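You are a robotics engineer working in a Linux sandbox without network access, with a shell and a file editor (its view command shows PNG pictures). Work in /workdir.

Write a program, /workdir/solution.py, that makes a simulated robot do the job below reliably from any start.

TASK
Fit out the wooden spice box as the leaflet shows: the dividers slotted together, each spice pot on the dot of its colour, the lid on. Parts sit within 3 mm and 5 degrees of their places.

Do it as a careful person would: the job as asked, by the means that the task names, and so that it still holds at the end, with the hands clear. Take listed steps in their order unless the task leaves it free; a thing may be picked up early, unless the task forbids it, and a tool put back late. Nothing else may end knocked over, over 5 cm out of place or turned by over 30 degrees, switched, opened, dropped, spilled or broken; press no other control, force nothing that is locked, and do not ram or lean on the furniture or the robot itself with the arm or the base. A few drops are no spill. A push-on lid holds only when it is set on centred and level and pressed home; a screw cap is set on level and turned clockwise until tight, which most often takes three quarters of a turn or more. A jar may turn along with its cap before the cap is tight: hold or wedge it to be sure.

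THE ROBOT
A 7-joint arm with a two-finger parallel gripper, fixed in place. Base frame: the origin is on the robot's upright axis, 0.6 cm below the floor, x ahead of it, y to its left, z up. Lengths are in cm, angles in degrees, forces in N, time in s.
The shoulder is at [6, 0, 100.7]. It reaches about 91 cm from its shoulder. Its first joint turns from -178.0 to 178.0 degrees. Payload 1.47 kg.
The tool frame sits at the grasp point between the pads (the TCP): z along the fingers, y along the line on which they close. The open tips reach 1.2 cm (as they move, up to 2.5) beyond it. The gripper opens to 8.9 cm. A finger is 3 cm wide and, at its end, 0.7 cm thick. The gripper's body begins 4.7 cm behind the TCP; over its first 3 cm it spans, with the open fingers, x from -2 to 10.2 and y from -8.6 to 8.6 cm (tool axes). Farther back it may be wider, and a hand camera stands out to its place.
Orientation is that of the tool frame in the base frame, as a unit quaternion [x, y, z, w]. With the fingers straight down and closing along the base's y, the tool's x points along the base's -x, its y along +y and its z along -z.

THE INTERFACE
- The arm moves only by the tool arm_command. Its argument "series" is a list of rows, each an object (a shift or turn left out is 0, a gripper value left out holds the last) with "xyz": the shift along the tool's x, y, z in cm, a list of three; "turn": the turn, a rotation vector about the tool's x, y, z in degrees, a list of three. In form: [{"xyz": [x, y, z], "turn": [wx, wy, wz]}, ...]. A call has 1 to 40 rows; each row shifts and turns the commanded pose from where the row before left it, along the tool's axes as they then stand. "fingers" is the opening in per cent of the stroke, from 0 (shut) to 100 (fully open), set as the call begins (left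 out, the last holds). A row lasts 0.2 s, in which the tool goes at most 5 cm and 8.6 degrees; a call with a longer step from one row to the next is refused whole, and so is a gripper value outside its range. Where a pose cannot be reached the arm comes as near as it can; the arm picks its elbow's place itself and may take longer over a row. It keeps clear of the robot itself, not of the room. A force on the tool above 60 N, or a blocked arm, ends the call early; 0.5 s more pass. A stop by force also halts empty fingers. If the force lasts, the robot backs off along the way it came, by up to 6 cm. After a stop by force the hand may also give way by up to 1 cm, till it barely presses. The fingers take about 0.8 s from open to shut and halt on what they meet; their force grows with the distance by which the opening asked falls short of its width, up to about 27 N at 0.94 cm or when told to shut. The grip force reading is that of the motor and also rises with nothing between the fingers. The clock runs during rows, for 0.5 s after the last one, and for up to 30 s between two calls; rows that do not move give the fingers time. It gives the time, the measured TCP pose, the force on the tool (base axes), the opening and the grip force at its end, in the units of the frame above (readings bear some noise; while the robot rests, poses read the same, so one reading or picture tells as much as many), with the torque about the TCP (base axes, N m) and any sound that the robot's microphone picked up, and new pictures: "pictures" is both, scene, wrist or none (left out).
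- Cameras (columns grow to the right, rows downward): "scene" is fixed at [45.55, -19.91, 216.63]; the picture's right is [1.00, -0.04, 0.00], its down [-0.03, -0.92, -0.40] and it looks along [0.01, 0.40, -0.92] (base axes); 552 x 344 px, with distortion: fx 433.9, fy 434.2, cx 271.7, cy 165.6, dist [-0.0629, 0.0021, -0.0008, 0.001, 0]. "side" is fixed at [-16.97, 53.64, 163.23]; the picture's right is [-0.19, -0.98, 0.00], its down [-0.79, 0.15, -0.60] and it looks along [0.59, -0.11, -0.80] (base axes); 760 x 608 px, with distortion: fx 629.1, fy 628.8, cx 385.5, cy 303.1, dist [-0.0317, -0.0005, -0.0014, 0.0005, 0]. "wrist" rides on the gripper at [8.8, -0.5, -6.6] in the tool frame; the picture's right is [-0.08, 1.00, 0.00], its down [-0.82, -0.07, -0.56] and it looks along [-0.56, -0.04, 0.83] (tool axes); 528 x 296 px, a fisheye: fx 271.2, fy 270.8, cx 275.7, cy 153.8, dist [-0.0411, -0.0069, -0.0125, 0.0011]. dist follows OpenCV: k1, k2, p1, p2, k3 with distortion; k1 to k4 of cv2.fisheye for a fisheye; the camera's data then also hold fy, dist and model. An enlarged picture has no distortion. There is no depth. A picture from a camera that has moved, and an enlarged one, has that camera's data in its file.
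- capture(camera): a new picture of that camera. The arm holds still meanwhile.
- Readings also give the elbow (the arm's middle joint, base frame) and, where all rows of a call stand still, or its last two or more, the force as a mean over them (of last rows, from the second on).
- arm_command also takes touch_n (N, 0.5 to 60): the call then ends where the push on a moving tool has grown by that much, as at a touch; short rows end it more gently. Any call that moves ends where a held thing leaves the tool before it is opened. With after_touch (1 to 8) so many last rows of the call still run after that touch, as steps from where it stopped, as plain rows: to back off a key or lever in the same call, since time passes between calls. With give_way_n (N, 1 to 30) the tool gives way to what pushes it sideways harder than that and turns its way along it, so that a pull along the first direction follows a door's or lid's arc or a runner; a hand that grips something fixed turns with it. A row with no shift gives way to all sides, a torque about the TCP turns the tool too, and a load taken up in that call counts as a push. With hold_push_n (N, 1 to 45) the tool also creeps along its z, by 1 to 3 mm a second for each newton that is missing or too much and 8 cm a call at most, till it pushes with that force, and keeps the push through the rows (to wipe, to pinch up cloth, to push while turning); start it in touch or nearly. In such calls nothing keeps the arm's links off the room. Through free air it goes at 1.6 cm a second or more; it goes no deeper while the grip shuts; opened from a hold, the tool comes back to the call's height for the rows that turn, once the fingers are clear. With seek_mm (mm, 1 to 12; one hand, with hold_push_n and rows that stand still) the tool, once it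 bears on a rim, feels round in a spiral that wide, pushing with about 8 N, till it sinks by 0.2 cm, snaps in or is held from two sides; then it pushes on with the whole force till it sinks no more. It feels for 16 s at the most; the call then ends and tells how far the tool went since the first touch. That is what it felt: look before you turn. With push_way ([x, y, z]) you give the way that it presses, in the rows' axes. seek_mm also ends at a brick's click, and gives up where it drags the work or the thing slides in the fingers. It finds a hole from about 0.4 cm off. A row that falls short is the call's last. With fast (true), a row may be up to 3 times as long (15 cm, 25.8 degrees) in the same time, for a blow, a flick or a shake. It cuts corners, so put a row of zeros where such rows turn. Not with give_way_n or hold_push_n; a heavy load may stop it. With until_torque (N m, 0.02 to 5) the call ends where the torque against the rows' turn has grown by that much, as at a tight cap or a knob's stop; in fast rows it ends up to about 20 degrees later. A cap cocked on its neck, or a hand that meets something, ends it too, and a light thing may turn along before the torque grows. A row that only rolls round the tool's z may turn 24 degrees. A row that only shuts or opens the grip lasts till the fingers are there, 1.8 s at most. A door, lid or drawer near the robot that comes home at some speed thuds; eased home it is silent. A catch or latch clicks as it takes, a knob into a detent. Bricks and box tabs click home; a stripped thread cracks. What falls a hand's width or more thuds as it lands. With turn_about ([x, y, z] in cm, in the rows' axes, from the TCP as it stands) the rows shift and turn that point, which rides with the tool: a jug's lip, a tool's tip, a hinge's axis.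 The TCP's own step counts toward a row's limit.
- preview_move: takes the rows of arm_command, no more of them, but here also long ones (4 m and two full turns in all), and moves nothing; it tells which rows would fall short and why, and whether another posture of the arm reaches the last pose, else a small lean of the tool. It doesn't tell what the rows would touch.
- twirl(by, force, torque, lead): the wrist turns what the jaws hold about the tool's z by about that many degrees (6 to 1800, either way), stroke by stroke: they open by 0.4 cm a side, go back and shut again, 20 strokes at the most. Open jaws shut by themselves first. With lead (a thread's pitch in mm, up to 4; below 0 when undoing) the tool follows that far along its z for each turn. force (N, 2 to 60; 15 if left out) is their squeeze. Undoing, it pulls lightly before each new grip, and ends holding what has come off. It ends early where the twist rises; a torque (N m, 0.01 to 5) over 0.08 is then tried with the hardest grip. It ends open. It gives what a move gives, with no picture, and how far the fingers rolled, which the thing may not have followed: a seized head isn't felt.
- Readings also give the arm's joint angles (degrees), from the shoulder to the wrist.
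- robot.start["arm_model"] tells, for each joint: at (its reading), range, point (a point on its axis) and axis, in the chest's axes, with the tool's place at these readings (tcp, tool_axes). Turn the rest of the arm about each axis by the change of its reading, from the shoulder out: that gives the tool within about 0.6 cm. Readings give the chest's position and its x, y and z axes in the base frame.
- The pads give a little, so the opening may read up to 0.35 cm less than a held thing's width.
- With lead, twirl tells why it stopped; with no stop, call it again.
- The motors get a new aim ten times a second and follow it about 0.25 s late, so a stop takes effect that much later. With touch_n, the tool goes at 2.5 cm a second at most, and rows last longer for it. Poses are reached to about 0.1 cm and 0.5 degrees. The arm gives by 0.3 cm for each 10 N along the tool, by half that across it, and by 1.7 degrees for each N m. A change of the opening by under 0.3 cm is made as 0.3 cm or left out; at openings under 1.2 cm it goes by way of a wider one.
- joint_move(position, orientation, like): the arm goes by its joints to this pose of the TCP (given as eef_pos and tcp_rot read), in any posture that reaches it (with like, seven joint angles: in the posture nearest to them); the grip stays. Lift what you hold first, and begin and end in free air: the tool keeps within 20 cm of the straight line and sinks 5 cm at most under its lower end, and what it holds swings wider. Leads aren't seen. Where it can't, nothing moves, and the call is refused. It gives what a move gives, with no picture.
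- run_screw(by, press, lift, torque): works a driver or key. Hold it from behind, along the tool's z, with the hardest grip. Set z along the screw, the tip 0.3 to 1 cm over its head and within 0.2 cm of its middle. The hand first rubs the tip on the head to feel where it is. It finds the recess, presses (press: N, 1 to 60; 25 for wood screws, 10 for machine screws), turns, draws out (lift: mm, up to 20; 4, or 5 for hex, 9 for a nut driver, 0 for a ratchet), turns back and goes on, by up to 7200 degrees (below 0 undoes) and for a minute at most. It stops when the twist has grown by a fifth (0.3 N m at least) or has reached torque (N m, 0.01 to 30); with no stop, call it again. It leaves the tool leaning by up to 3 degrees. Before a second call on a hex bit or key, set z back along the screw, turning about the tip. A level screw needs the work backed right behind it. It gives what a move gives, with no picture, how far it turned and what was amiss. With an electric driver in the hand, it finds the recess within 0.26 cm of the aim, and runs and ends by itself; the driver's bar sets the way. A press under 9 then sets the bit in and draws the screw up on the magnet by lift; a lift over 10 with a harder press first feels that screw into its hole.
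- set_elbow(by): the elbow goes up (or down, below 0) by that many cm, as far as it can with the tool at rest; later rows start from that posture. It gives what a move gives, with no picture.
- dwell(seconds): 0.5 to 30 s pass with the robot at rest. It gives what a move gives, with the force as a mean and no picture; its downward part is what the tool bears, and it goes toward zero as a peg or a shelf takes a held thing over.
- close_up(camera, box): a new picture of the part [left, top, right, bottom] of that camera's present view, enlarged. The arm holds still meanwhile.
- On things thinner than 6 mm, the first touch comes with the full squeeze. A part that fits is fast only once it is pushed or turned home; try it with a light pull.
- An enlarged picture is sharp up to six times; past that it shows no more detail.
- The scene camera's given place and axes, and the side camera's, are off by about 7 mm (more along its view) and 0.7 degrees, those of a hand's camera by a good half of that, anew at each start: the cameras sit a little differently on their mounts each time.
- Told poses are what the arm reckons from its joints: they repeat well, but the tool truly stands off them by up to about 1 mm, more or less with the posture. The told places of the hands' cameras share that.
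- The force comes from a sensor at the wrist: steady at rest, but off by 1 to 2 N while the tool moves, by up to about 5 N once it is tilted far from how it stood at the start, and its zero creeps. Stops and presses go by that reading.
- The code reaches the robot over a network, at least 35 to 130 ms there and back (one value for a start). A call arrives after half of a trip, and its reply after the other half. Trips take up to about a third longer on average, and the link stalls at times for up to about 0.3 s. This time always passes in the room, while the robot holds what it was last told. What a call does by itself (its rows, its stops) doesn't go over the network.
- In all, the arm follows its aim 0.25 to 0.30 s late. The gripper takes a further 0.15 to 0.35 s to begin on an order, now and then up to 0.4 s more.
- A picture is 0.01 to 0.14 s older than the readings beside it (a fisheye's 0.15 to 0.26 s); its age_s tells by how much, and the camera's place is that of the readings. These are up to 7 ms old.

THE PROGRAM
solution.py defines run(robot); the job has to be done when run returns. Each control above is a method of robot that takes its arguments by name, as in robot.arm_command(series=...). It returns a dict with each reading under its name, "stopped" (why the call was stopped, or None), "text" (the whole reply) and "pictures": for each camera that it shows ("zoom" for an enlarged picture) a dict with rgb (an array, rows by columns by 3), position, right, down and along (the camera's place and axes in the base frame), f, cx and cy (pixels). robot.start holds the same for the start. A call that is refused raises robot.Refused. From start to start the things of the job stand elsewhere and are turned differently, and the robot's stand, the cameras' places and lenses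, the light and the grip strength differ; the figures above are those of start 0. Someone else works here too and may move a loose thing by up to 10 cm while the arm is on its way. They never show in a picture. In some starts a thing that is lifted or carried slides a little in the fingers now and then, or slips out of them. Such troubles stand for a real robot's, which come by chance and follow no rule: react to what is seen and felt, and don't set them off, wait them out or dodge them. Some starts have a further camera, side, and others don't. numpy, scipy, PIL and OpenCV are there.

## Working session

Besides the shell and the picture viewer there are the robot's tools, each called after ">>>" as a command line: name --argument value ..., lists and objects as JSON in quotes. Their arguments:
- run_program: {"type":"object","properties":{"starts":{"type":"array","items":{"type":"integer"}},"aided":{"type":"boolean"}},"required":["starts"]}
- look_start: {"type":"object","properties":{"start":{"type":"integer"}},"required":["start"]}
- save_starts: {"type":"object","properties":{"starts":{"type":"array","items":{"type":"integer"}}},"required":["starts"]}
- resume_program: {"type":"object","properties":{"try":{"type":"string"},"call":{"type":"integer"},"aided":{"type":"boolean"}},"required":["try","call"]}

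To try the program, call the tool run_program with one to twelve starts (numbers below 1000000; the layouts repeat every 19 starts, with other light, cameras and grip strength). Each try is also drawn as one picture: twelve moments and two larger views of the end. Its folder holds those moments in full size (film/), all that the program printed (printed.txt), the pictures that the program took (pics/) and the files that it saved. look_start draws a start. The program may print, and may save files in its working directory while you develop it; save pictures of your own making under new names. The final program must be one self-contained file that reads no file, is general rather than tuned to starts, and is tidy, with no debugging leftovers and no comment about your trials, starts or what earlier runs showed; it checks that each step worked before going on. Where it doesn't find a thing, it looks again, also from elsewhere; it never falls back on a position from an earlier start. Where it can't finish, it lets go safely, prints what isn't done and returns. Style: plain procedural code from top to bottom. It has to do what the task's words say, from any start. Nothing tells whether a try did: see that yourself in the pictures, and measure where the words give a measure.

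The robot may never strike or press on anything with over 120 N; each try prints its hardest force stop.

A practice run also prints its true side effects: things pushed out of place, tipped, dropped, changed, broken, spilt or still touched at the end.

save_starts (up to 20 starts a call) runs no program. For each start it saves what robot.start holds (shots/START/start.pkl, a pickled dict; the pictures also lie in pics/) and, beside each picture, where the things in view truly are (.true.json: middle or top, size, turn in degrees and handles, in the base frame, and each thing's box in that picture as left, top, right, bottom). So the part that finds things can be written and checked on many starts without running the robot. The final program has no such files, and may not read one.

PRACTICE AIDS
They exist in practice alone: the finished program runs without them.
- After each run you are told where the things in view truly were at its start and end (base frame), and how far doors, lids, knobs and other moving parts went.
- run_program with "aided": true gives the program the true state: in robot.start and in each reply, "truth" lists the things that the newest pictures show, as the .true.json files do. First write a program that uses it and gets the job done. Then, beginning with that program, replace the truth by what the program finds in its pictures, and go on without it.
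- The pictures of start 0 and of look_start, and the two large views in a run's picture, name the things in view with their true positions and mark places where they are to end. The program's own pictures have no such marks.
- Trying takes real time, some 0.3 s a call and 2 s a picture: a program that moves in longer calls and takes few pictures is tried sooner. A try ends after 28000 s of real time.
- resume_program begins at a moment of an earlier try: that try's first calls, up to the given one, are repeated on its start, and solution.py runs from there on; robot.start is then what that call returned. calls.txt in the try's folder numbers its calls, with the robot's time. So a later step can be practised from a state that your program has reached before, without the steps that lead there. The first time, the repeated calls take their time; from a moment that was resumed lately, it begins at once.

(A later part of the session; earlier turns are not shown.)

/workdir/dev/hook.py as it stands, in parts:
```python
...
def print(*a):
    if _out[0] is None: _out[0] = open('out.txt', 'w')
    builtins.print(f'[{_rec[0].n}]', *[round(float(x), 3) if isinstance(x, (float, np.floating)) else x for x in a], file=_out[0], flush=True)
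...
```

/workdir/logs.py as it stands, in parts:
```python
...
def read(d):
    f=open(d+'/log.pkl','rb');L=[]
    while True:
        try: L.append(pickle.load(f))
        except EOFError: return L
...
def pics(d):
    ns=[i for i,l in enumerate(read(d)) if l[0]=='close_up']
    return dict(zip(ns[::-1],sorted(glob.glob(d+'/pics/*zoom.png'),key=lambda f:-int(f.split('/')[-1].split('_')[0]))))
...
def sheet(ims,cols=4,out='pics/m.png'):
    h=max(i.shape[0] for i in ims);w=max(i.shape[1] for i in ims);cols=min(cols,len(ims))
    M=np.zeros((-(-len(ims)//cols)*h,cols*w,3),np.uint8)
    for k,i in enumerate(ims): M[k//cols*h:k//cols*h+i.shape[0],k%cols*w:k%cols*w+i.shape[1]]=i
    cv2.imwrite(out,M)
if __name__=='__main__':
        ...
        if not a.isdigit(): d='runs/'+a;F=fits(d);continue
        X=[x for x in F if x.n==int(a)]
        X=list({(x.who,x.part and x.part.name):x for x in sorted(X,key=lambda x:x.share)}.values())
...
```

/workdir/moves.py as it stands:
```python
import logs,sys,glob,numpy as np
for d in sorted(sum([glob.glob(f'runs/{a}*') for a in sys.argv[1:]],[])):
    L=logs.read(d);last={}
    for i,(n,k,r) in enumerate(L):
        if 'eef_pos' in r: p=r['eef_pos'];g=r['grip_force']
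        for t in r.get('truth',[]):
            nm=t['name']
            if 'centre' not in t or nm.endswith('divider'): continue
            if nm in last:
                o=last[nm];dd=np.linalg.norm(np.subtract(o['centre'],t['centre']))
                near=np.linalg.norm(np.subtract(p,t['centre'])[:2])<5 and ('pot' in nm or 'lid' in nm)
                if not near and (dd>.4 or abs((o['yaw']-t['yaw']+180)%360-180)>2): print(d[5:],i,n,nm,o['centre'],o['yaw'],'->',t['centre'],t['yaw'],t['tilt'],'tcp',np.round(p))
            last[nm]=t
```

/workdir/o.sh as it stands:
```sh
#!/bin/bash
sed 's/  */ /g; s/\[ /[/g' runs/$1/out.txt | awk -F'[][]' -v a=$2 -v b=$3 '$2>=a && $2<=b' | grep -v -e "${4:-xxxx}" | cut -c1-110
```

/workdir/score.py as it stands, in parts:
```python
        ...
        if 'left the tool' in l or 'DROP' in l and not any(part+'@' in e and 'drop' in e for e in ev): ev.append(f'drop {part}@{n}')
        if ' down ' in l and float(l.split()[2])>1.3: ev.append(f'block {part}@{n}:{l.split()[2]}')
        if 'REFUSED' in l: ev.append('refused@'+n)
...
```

```bash
cd /workdir; sed -i "s/if ' down ' in l and/if '  down ' in l and/" score.py; python3 score.py 018 | sed "s/', '/; /g" | cut -c1-1900
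```

```text
018_start13 {'divider': 30.94, 'pot': 35.76, 'lid': 37.47} reach 6 ['INJ pale [27.2,-9.1,0.9]t90@34; missed back pale divider@34; fallen back pale divider 90@52; drag [-0.  -1.5 -0. ]@52; fallen back pale divider 88@71; drag [0.  1.5 0. ]@71; fallen back pale divider 86@91; drag [ 4.5 -0.  -0. ]@91; fallen back pale divider 92@109; refused@121; scoop 0.0 [19.2, 37.4, 15.3, 100.2, 57.6, 37.1, -21.1]@133; fallen back pale divider 89@149; drag [-0.  -1.5  0. ]@149; fallen back pale divider 89@169; drag [-0.   1.5 -0. ]@169; fallen back pale divider 85@191; missed back pale divider@196; missed back pale divider@204; drag [-0.  -1.5  0. ]@206; fallen back pale divider 91@228; missed back pale divider@233; missed back pale divider@241; drag [ 4.5 -0.  -0. ]@243; fallen back pale divider 90@262; refused@264; refused@266; scoop 0.0 [16.1, 37.9, 18.9, 100.4, 55.3, 35.8, -20.0]@287; fallen back pale divider 89@303; scoop 0.0 [10.7, 39.1, 25.7, 101.2, 50.5, 32.8, -17.4]@324; fallen back pale divider 90@338; scoop 0.0 [8.9, 39.7, 27.8, 101.3, 48.4, 32.1, -16.2]@359'] [362] Not in place: back pale divider, front pale 
018_start14 {'divider': 0.08, 'pot': 0.13, 'lid': 0.21} reach 0 ['refused@2; INJ yellow [-34.8,2.9,1.9]t0@168; INJ red [-23.8,7.4,1.9]t0@206; INJ green [-29.4,10.8,2.1]t90@250; fallen green pot 89@268; stand 58 7@276; INJ black [-6.7,0.0,2.3]t0@325; INJ pink [-33.6,-9.1,1.9]t0@409; missed pink pot@409; INJ orange [-16.1,-9.2,1.5]t0@449; drop lid@526; missed lid@526'] [551] The spice box is fitted out.
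018_start15 {'divider': 0.17, 'pot': 0.21, 'lid': 0.15} reach 0 ['INJ pale [16.4,-6.4,2.0]t88@35; fallen back pale divider 88@51; scoop 0.72 [10.7, 25.8, 11.9, 117.1, 63.8, 43.0, -34.4]@72; unseen in hand@77; unseen in hand@79; unseen in hand@81; block back pale divider@82:3.673; rubbed back pale divider 1.333@84; INJ pale [7.1,-8.4,4.0]t16@111; fallen front pale divider 179@127; drag [ 0.  -1.5 -0. ]@127; fallen front pale divider 16@149; INJ dark [-3.4,-3.1,3.8]t7@191; fallen left dark divider 8@208; INJ dark [26.4,-18.3,1.1]t90@248; missed right dark divider@248; fallen right dark divider 91@266; scoop 3.69 [4.7, 26.2, 17.5, 117.4, 61.8, 40.9, -33.3]@285; fallen right dark divider 98@304; scoop 3.69 [23.3, 26.4, -2.3, 116.3, 70.3, 46.7, -36.8]@322; fallen right dark divider 96@340; scoop 0.6 [9.0, 26.2, 14.8, 116.8, 64.0, 40.4, -32.9]@360; unseen in hand@363; unseen in hand@365; unseen in hand@367; block right dark divider@368:3.723; rubbed right dark divider 0.753@370; INJ yellow [-14.1,7.2,1.9]t18@399; unseen in hand@416; unseated yellow pot@422; INJ red [-41.2,7.7,1.7]t0@460; missed red pot@461; fallen red pot 2@488; stand 0 2@496; INJ white [-22.5,-8.5,1.7]t0@589; missed white pot@590; INJ brown [-14.1,5.2,2.2]t35@633; fallen brown pot 34@655; stand 28 6@663; INJ orange [-6.0,-7.2,6.6]t0@732; fallen orange pot 2@750; stand 0 2@757; INJ purple [-21.9,-12.9,2.0]t90@805; fallen purple pot 86@823; stand 58 8@831'] [904] The spice box is fitted out.
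018_start16 {'divider': 0.11, 'pot': 30.8, 'lid': 30.6} reach 0 ['drop red pot@187; missed red pot@188; drop green pot@226; missed green pot@227; INJ white [-30.9,7.7,2.0]t90@295; fallen white pot 90@313; stand 58 7@322; fallen white pot 1@352; stand 0 1@361; fallen white pot 2@386; stand 0 2@395; drop white pot@396; fallen white pot 0@419; stand 0 0@427; INJ pink [-31.5,-3.3,1.7]t0@475; drop orange pot@511; missed orange pot@512; fallen white pot 36@612; missed white pot@618; fallen white pot 8@638; missed white pot@643; missed white pot@651; missed white pot@660; fallen white pot 9@680; missed white pot@685; missed white pot@693; missed white pot@701; drag [-0.   1.5  0. ]@703; fallen white pot 6@727; missed white pot@732; missed white pot@740; missed white pot@749; fallen white pot 8@770; missed white pot@775; missed white pot@783; missed white pot@791; drag [-4.5  0.   0. ]@793; fallen white pot 4@817; missed white pot@822; missed white pot@830; missed white pot@839; drag [0.  1.5 0. ]@841; fallen white pot 7@866; missed white pot@871; missed white pot@879; missed white pot@887; drag [-0.   1.5  0. ]@889; fallen white pot 5@913; missed white pot@918; missed white pot@926; missed white pot@934; drag [-0.  -1.5  0. ]@936; fallen white pot 7@960; missed white pot@965; missed white pot@973; missed white pot@982; drag [-0.   1.5  0. ]@984; fallen white pot 7@1008; missed white pot@1013; missed white pot@1021; missed white pot@1029; drag [ 4.5 -0.   0. ]@1031; fallen white pot 7@1055; missed white pot@1060; missed white pot@1068; missed white pot@1076; drag [0.  1.5 0. ]@1078; fallen white pot 5@1102; missed white pot@1107; missed white pot@1115; missed white pot@1124; drag [-0.  -1.5  0. ]@1126; fallen white pot 4@1193; missed white pot@1198; missed white pot@1206; missed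 white pot@1214; drag [0.  1.5 0. ]@1216; fallen white pot 7@1241; missed white pot@1246; missed wh
018_start17 {'divider': 0.03, 'pot': 0.14, 'lid': 0.15} reach 0 ['INJ pale [28.6,-10.2,1.0]t0@33; missed back pale divider@34; fallen back pale divider 0@52; INJ pale [24.4,-15.4,1.8]t5@98; fallen front pale divider 5@114; INJ dark [-2.4,-3.6,3.1]t90@158; fallen left dark divider 84@175; scoop 0.63 [36.8, 26.8, 5.8, 115.8, 78.5, 33.4, -31.7]@195; INJ green [-13.7,2.8,2.2]t28@321; fallen green pot 29@347; stand 22 7@356; INJ black [-7.0,-0.1,1.9]t0@403; INJ pink [-6.7,-6.6,1.9]t0@490; INJ lid [-0.1,0.1,4.4]t0@593; fallen lid 0@618'] [638] The spice box is fitted out.
018_start18 {'divider': 0.07, 'pot': 97.44, 'lid': 34.12} reach 297 ['INJ pale [28.2,-10.3,1.2]t0@33; missed back pale divider@34; fallen back pale divider 2@53; INJ green [-6.6,-0.3,2.4]t90@240; fallen green pot 5@259; stand 0 1@267; fallen green pot 5@376; stand 0 1@384; fallen green pot 3@409; stand 0 3@417; fallen green pot 1@442; stand 0 1@449; INJ black [-13.8,-0.3,2.1]t158@473; fallen black pot 90@492; missed black pot@499; fallen black pot 94@520; drag [-4.5  0.   0. ]@520; fallen black pot 96@544; missed black pot@550; fallen black pot 92@571; missed black pot@576; missed black pot@585; refind@609; INJ white [0.6,-2.4,2.1]t0@613; fallen brown pot 52@683; drag [4.5 0.  0. ]@683; fallen brown pot 77@707; missed brown pot@714; fallen brown pot 52@735; drag [-4.5  0.   0. ]@735; fallen brown pot 37@759; missed brown pot@765; drag [-0.  -1.5  0. ]@767; fallen brown pot 51@793; drag [0.  1.5 0. ]@793; refind@814; INJ orange [0.6,-6.5,2.1]t0@844; fallen purple pot 1@937; stand 0 1@944; fallen purple pot 2@969; stand 0 2@977; fallen purple pot 2@1002; stand 0 2@1009; fallen purple pot 0@1034; stand 0 0@1042; fallen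 purple pot 2@1067; stand 0 2@1075; fallen green pot 90@1127; stand 58 6@1135; fallen green pot 25@1248; stand 18 7@1256; fallen green pot 2@1369; stand 0 2@1377; fallen green pot 89@1534; missed green pot@1541; fallen green pot 108@1691; missed green pot@1698; fallen green pot 91@1848; drag [ 4.5 -0.   0. ]@1848; refused@1851; fallen green pot 91@2000; drag [4.5 0.  0. ]@2000; refused@2003; fallen green pot 91@2152; drag [4.5 0.  0. ]@2152; refused@2155; fallen green pot 91@2304; drag [4.5 0.  0. ]@2304; refused@2307; fallen green pot 91@2456; drag [ 4.5 -0.   0. ]@2456; refused@2459; fallen green pot 88@2610; drag [4.5 0.  0. ]@2610; refused@2613; fallen green pot 91@2762; drag [ 4.5 -0.   0. ]@2762; refused@2765; fallen black pot 2@2828; stand 0 2@2836; 
```

```bash
cd /workdir && python3 moves.py 018_start13 | head -20 | cut -c13-150; ./o.sh 018_start13 109 135; ./o.sh 018_start16 322 353; ./o.sh 018_start18 225 300
```

```text
57 arm_command divider rest [67.6, 6.8, 75.7] -48.0 -> [67.0, 6.2, 75.7] -48.0 0 tcp [69.  8. 80.]
76 arm_command divider rest [67.0, 6.2, 75.7] -48.0 -> [67.5, 6.7, 75.7] -47.0 0 tcp [70.  9. 80.]
96 arm_command divider rest [67.5, 6.7, 75.7] -47.0 -> [66.9, 7.4, 75.7] -47.0 0 tcp [67. 12. 80.]
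114 arm_command wooden spice box [55.0, 33.2, 76.9] -40.0 -> [48.1, 27.6, 76.9] -39.0 0 tcp [62. 18. 79.]
[109] dividers [0.82, 0.61, 0.53]
[109] dividers [0.78, 0.74, 0.55]
[109] pots 0 []
[109] fallen [(25.7, 6.8, 92), (19.1, 7.6, 57), (18.6, 8.0, 130), (17.3, 5.3, 159), (17.1, 3.1, 0), (16.6, 5.5
[109] EVENT fallen back pale divider 92
[114] reach 0.021
[115] grip 3.01 [8.39 -1.5 1.88] 2.318 [0.4, 0.5, -0.1]
[119] !! ['out of reach, approached as far as the arm can: row 34 (row 34: the arm is stretched; short by 0.7 
[120] !! ['out of reach, approached as far as the arm can: row 2 (row 2: the arm is stretched; short by 1.6 cm
[121] REFUSED joint_move it found no way there; nothing moved
[122] set down True 0.193 [29.4, 62.1, 18.0, 48.6, -16.8, 70.3, -135.2]
[127] !! ['out of reach, approached as far as the arm can: row 3 (row 3: the arm is stretched; short by 0.1 cm
[128] !! ['out of reach, approached as far as the arm can: row 1 (row 1: the arm is stretched; short by 0.8 cm
[133] EVENT scoop 0.0 [19.2, 37.4, 15.3, 100.2, 57.6, 37.1, -21.1]
[135] PART back pale divider 5 374.2
[322] EVENT stand 58 7
[326] set down True -0.221 [43.0, -76.2, -119.8, 134.2, -63.4, 1.5, -38.1]
[328] PART white pot 2 614.8
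[333] pots 1 [0.03]
[333] see white pot 0.499 [0.1 -0.43 0. ] [0. 0. 0.]
[336] ends 0.0
[336] see white pot 0.43
[352] dividers [0.49, 0.3, 0.28]
[352] dividers [0.58, 0.43, 0.42]
[352] pots 1 [0.03]
[352] fallen [(22.3, 6.4, 1), (11.7, 6.6, 47)]
[352] EVENT fallen white pot 1
[225] pots 8 [0.02, 0.02, 0.02, 0.05, 0.02, 0.03, 0.01, 0.45]
[225] see green pot 0.997 [-0.05 -0.11 0. ] [0. 0. 0.]
[228] ends 0.0
[228] see green pot 1.0 [-0.01 -0.02 0.02] [0. 0. 0.]
[231] ends 0.0
[231] see green pot 0.986 [0.01 0. 0. ] [0. 0. 0.]
[233] reach 0.013
[234] grip 4.81 [0. -0.01 1.23] 0.0 [0.0, 0.3, -0.1]
[240] EVENT INJ green [-6.6,-0.3,2.4]t90
[240] PART green pot 1 450.6
[243] pots 6 [0.02, 0.02, 0.18, 0.07, 0.01, 0.08]
[259] dividers [0.82, 0.8, 0.32]
[259] dividers [0.79, 0.71, 0.67]
[259] pots 8 [0.02, 0.02, 0.2, 0.05, 0.06, 0.02, 0.03, 0.06]
[259] fallen [(7.7, -0.1, 5), (6.3, -0.0, 3), (6.3, -0.0, 103), (5.7, 0.0, 139), (5.7, 0.0, 177), (5.5, -0.0, 
[259] EVENT fallen green pot 5
[264] reach 0.087
[265] grip 4.84 [-0.03 0.01 -0.73] 5.0 [0.1, 0.1, -0.2]
[267] EVENT stand 0 1
[271] set down True 0.19 [27.0, 43.4, -30.2, 91.6, 26.0, 52.1, -60.6]
[273] PART green pot 2 537.2
[276] pots 1 [0.02]
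[293] dividers [0.42, 0.34, 0.34]
[293] dividers [0.5, 0.43, 0.43]
[293] pots 1 [0.01]
[293] fallen [(6.5, 0.6, 87), (6.3, 0.4, 87), (6.2, 0.5, 92), (5.9, 0.6, 77), (5.8, 0.5, 93), (5.8, 0.7, 93), 
[295] pots 6 [0.01, 0.06, 0.01, 0.01, 0.03, 0.24]
[298] pots 5 [0.05, 0.02, 0.03, 0.03, 0.01]
[300] pots 1 [0.02]
```

```bash
cd /workdir && python3 logs.py 018_start16 333 336 018_start18 243 246 250 254 477 483
```

```text
Traceback (most recent call last):
  File "/workdir/logs.py", line 48, in <module>
    im=draw(view(X[0]),[(x.pose,x.edges) for x in X]) if X else np.uint8(255*(cv2.imread(pics(d)[int(a)])/255)**.7)
                                                                                         ~~~~~~~^^^^^^^^
KeyError: 246
```

View /workdir/pics/m.png

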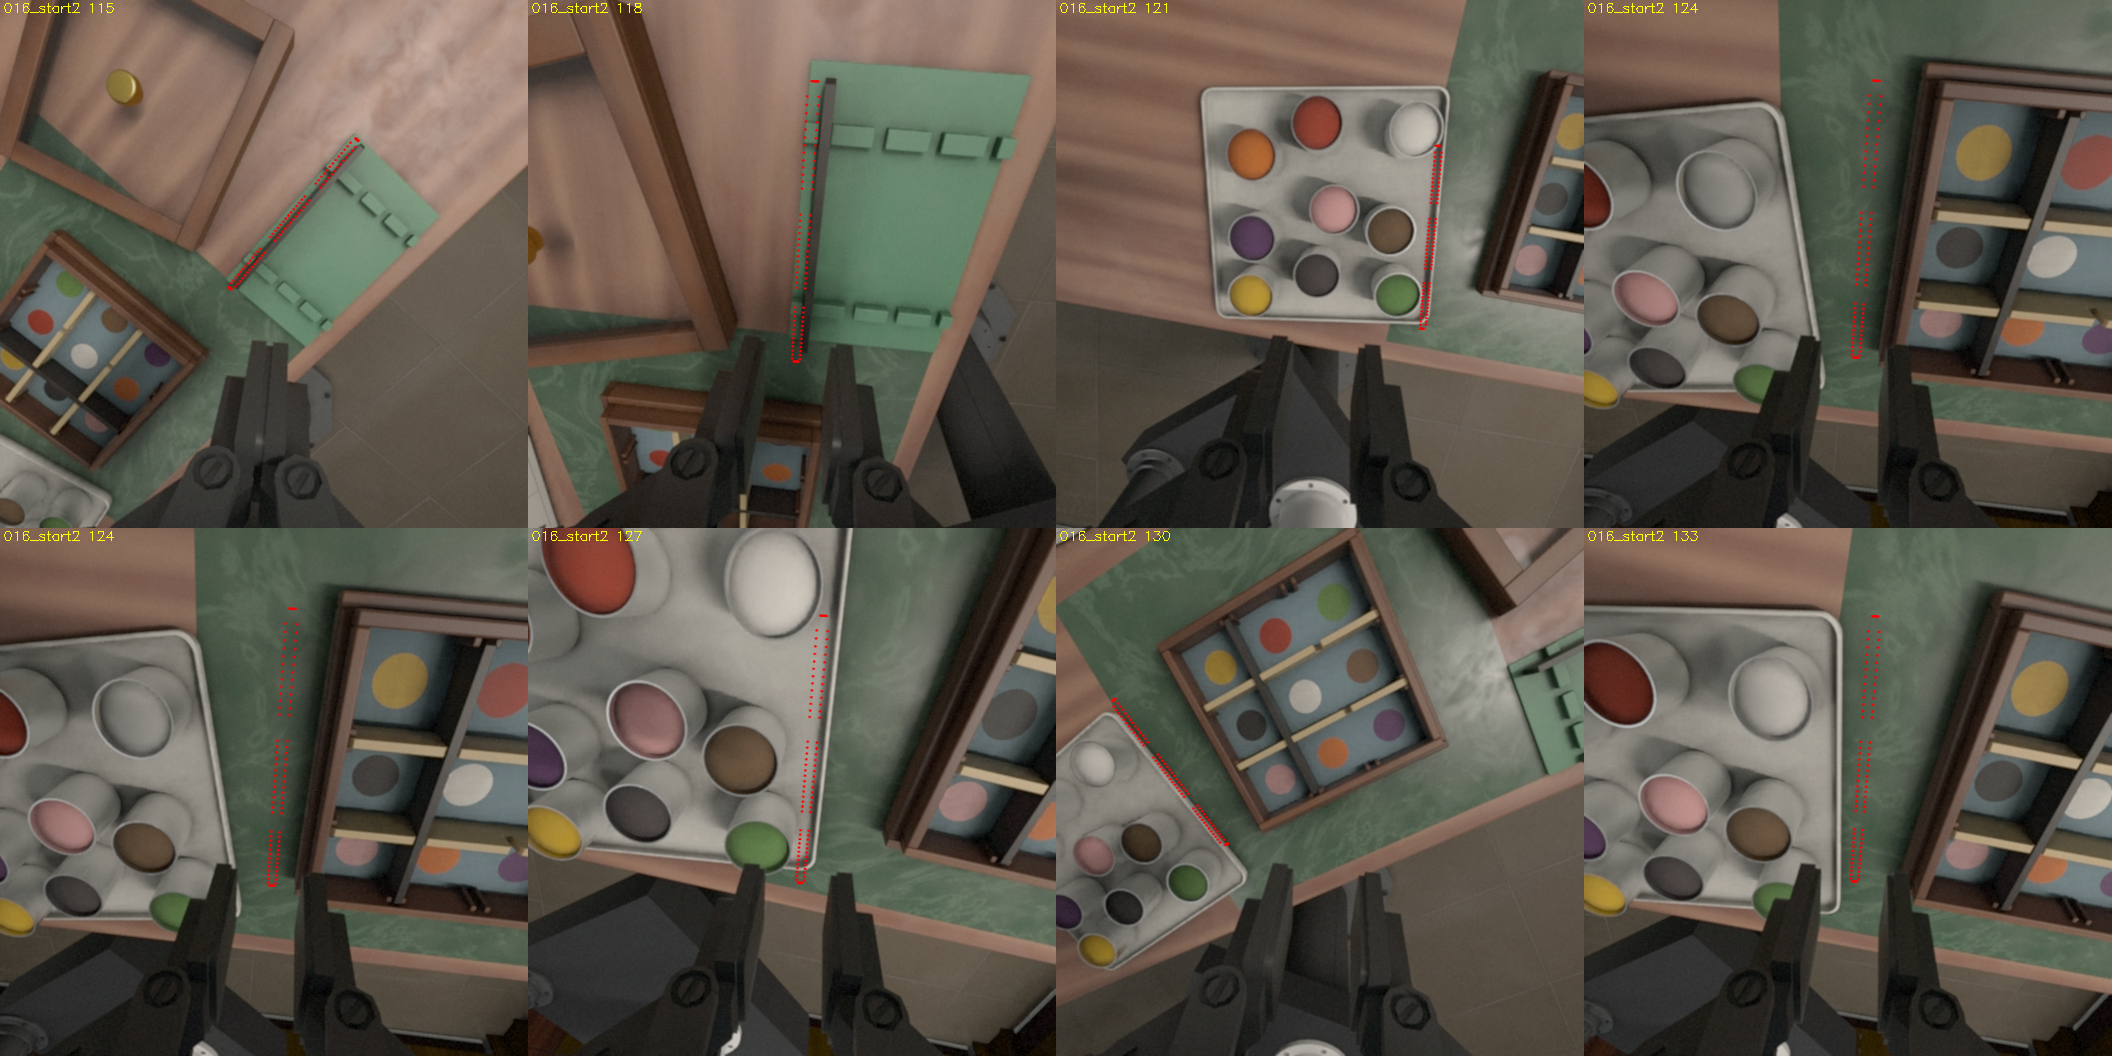

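```bash
cd /workdir && python3 - <<'EOF'
s=open('logs.py').read()
s=s.replace("        X=[x for x in F if x.n==int(a)]","        a=str(min(n for n in pics(d) if n>=int(a)));X=[x for x in F if x.n==int(a)]")
s=s.replace("    cv2.imwrite(out,M)","    k=min(1,1700/M.shape[1]);cv2.imwrite(out,cv2.resize(M,None,fx=k,fy=k,interpolation=cv2.INTER_AREA))")
open('logs.py','w').write(s)
EOF
ls runs/018_start18/pics | wc -l; ls runs/018_start18/pics | head -8; ls runs/018_start18/pics | sort -n | tail -3; python3 -c "
import logs;print(sum(l[0]=='close_up' for l in logs.read('runs/018_start18')))"; python3 logs.py 018_start16 333 336 018_start18 243 246 250 254 477 483
```

```text
3376
000_scene.json
000_scene.png
000_side.json
000_side.png
000_wrist.json
000_wrist.png
005_zoom.json
005_zoom.png
5827_zoom.png
5831_zoom.json
5831_zoom.png
1685
```

View /workdir/pics/m.png

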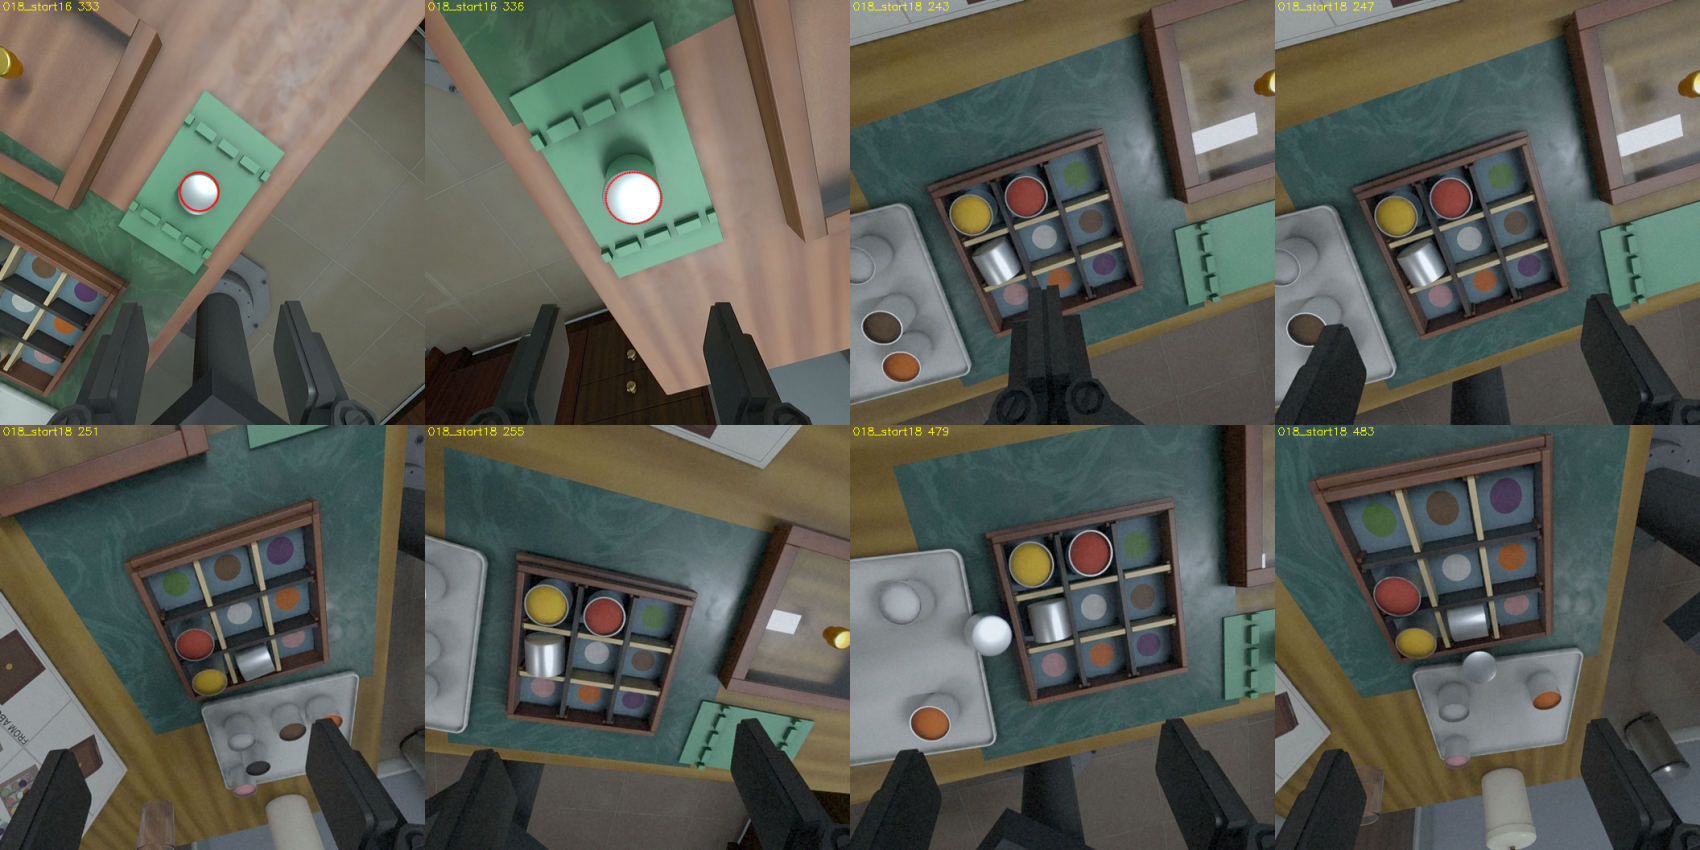

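```bash
cd /workdir && cat cases.py t8.py; python3 - <<'EOF'
import logs
L=logs.read('runs/018_start18')
print([t for t in L[259][2]['truth'] if 'green s' in t['name']])
EOF
df -h /workdir | tail -1; python3 slides.py 011 012 016 | grep DROP
```

```text
import logs,glob,numpy as np
from types import SimpleNamespace as NS
def cases():
    C=[]
    for d in sorted(glob.glob('runs/014_*'))+['runs/012_start1','runs/012_start6']:
        L=logs.read(d)
        if '012' in d: X=[('left dark divider',[66.5,-4,76.5],[93,96,98,100,102,104])] if 'start1' in d else [('left dark divider',[64,-9,77],[125,127,129,131,133,135])]
        else: X=[eval(l.split('CASE')[1]) for l in open(d+'/out.txt') if 'CASE' in l]
        for name,where,ns in X:
            col,kind=name.split()[-2:]
            T=[]
            for n in ns:
                for t in L[n][2]['truth']:
                    if t['name'].startswith(col+' ') and kind in t['name'] and all(np.linalg.norm(np.subtract(t['centre'],u['centre']))>.3 for u in T): T.append(t)
            C.append(NS(d=d,name=name,where=np.array(where),ns=ns,truth=T,kind=kind))
    return C
if __name__=='__main__':
    import cv2
    ims=[]
    for i,c in enumerate(cases()):
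        print(i,c.d[9:],c.name[-12:],len(c.ns),[(t['tilt'],round(t['centre'][2]-c.where[2]+2,1),round(float(np.linalg.norm((t['centre']-c.where)[:2])))) for t in c.truth])
        if max(t['tilt'] for t in c.truth)>5:
            im=cv2.resize(np.uint8(255*(cv2.imread(logs.pics(c.d)[c.ns[1]])[40:440,64:464]/255)**.7),(300,300),interpolation=cv2.INTER_AREA);cv2.putText(im,f'{i} {c.name}',(3,12),0,.45,(0,255,255),1);ims.append(im)
    logs.sheet(ims,6)
import os;os.environ['OMP_NUM_THREADS']=os.environ['OPENBLAS_NUM_THREADS']='1'
from lib import *
import logs,sys,time,pickle
from cases import cases
from multiprocessing import Pool
C=cases();P={p.name:p for p in parts_in_order()}
def one(i):
    cv2.setNumThreads(1)
    c=C[i];vs=[logs.at(c.d,n)[0] for n in c.ns];job=logs.at(c.d,c.ns[0])[1];job.chance=np.random.default_rng(int(os.environ.get('SEED',0)));part=P[c.name];t0=time.time()
    L=logs.read(c.d);hid=[drum(2.7,1.8,2.2)+x for x in {tuple(t['centre']) for n in c.ns for t in L[n][2]['truth'] if 'spice pot' in t['name'] and t['tilt']<25 and not t['name'].startswith(part.colour)}]
    R=spot_fallen(job,vs,part,c.where,hid);o=[];seen=[]
    for s,f in R:
        m=moved(f,-UP*part.high/2)
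        if any(norm(m-x)<1.5 for x in seen): continue
        seen.append(m)
        t=min(c.truth,key=lambda t:norm(m-t['centre']));e=norm(m-t['centre'])
        o.append(f"{s:.1f}:"+(f"OK {e:.2f} {tilt_of(f):.0f}/{t['tilt']}" if e<1.5 else ('other' if any(norm(m-t['centre'])<1 for n in c.ns for t in L[n][2]['truth'] if 'centre' in t) else 'x')+f"{tilt_of(f):.0f}"))
    return i,f'{i} {c.name[-10:]} {time.time()-t0:.0f}s '+' | '.join(o[:3]),R
if __name__=='__main__':
    a=sys.argv[1:];I=[i for i,c in enumerate(C) if c.kind in a or str(i) in a]
    try: S=pickle.load(open('found.pkl','rb'))
    except: S={}
    with Pool(2) as p:
        for i,l,R in p.imap(one,I): print(l,flush=True);S[i]=R
    pickle.dump(S,open('found.pkl','wb'))
[{'name': 'green spice pot', 'centre': [50.3, 35.7, 77.4], 'size': [4.9, 4.9, 4.4], 'yaw': -38.0, 'tilt': 90, 'foot_top_z': [74.2, 80.5]}]
/dev/vda        252G  3.9G   78G   5% /
    DROP brown spice pot pick9 @228 t+3.0
    DROP spice box lid pick14 @340 t+2.8
    DROP white spice pot pick9 @220 t+1.4
    DROP purple spice pot pick14 @325 t+2.7
    DROP dark divider pick3 @89 t+4.0
    DROP yellow spice pot pick5 @157 t+2.7
```

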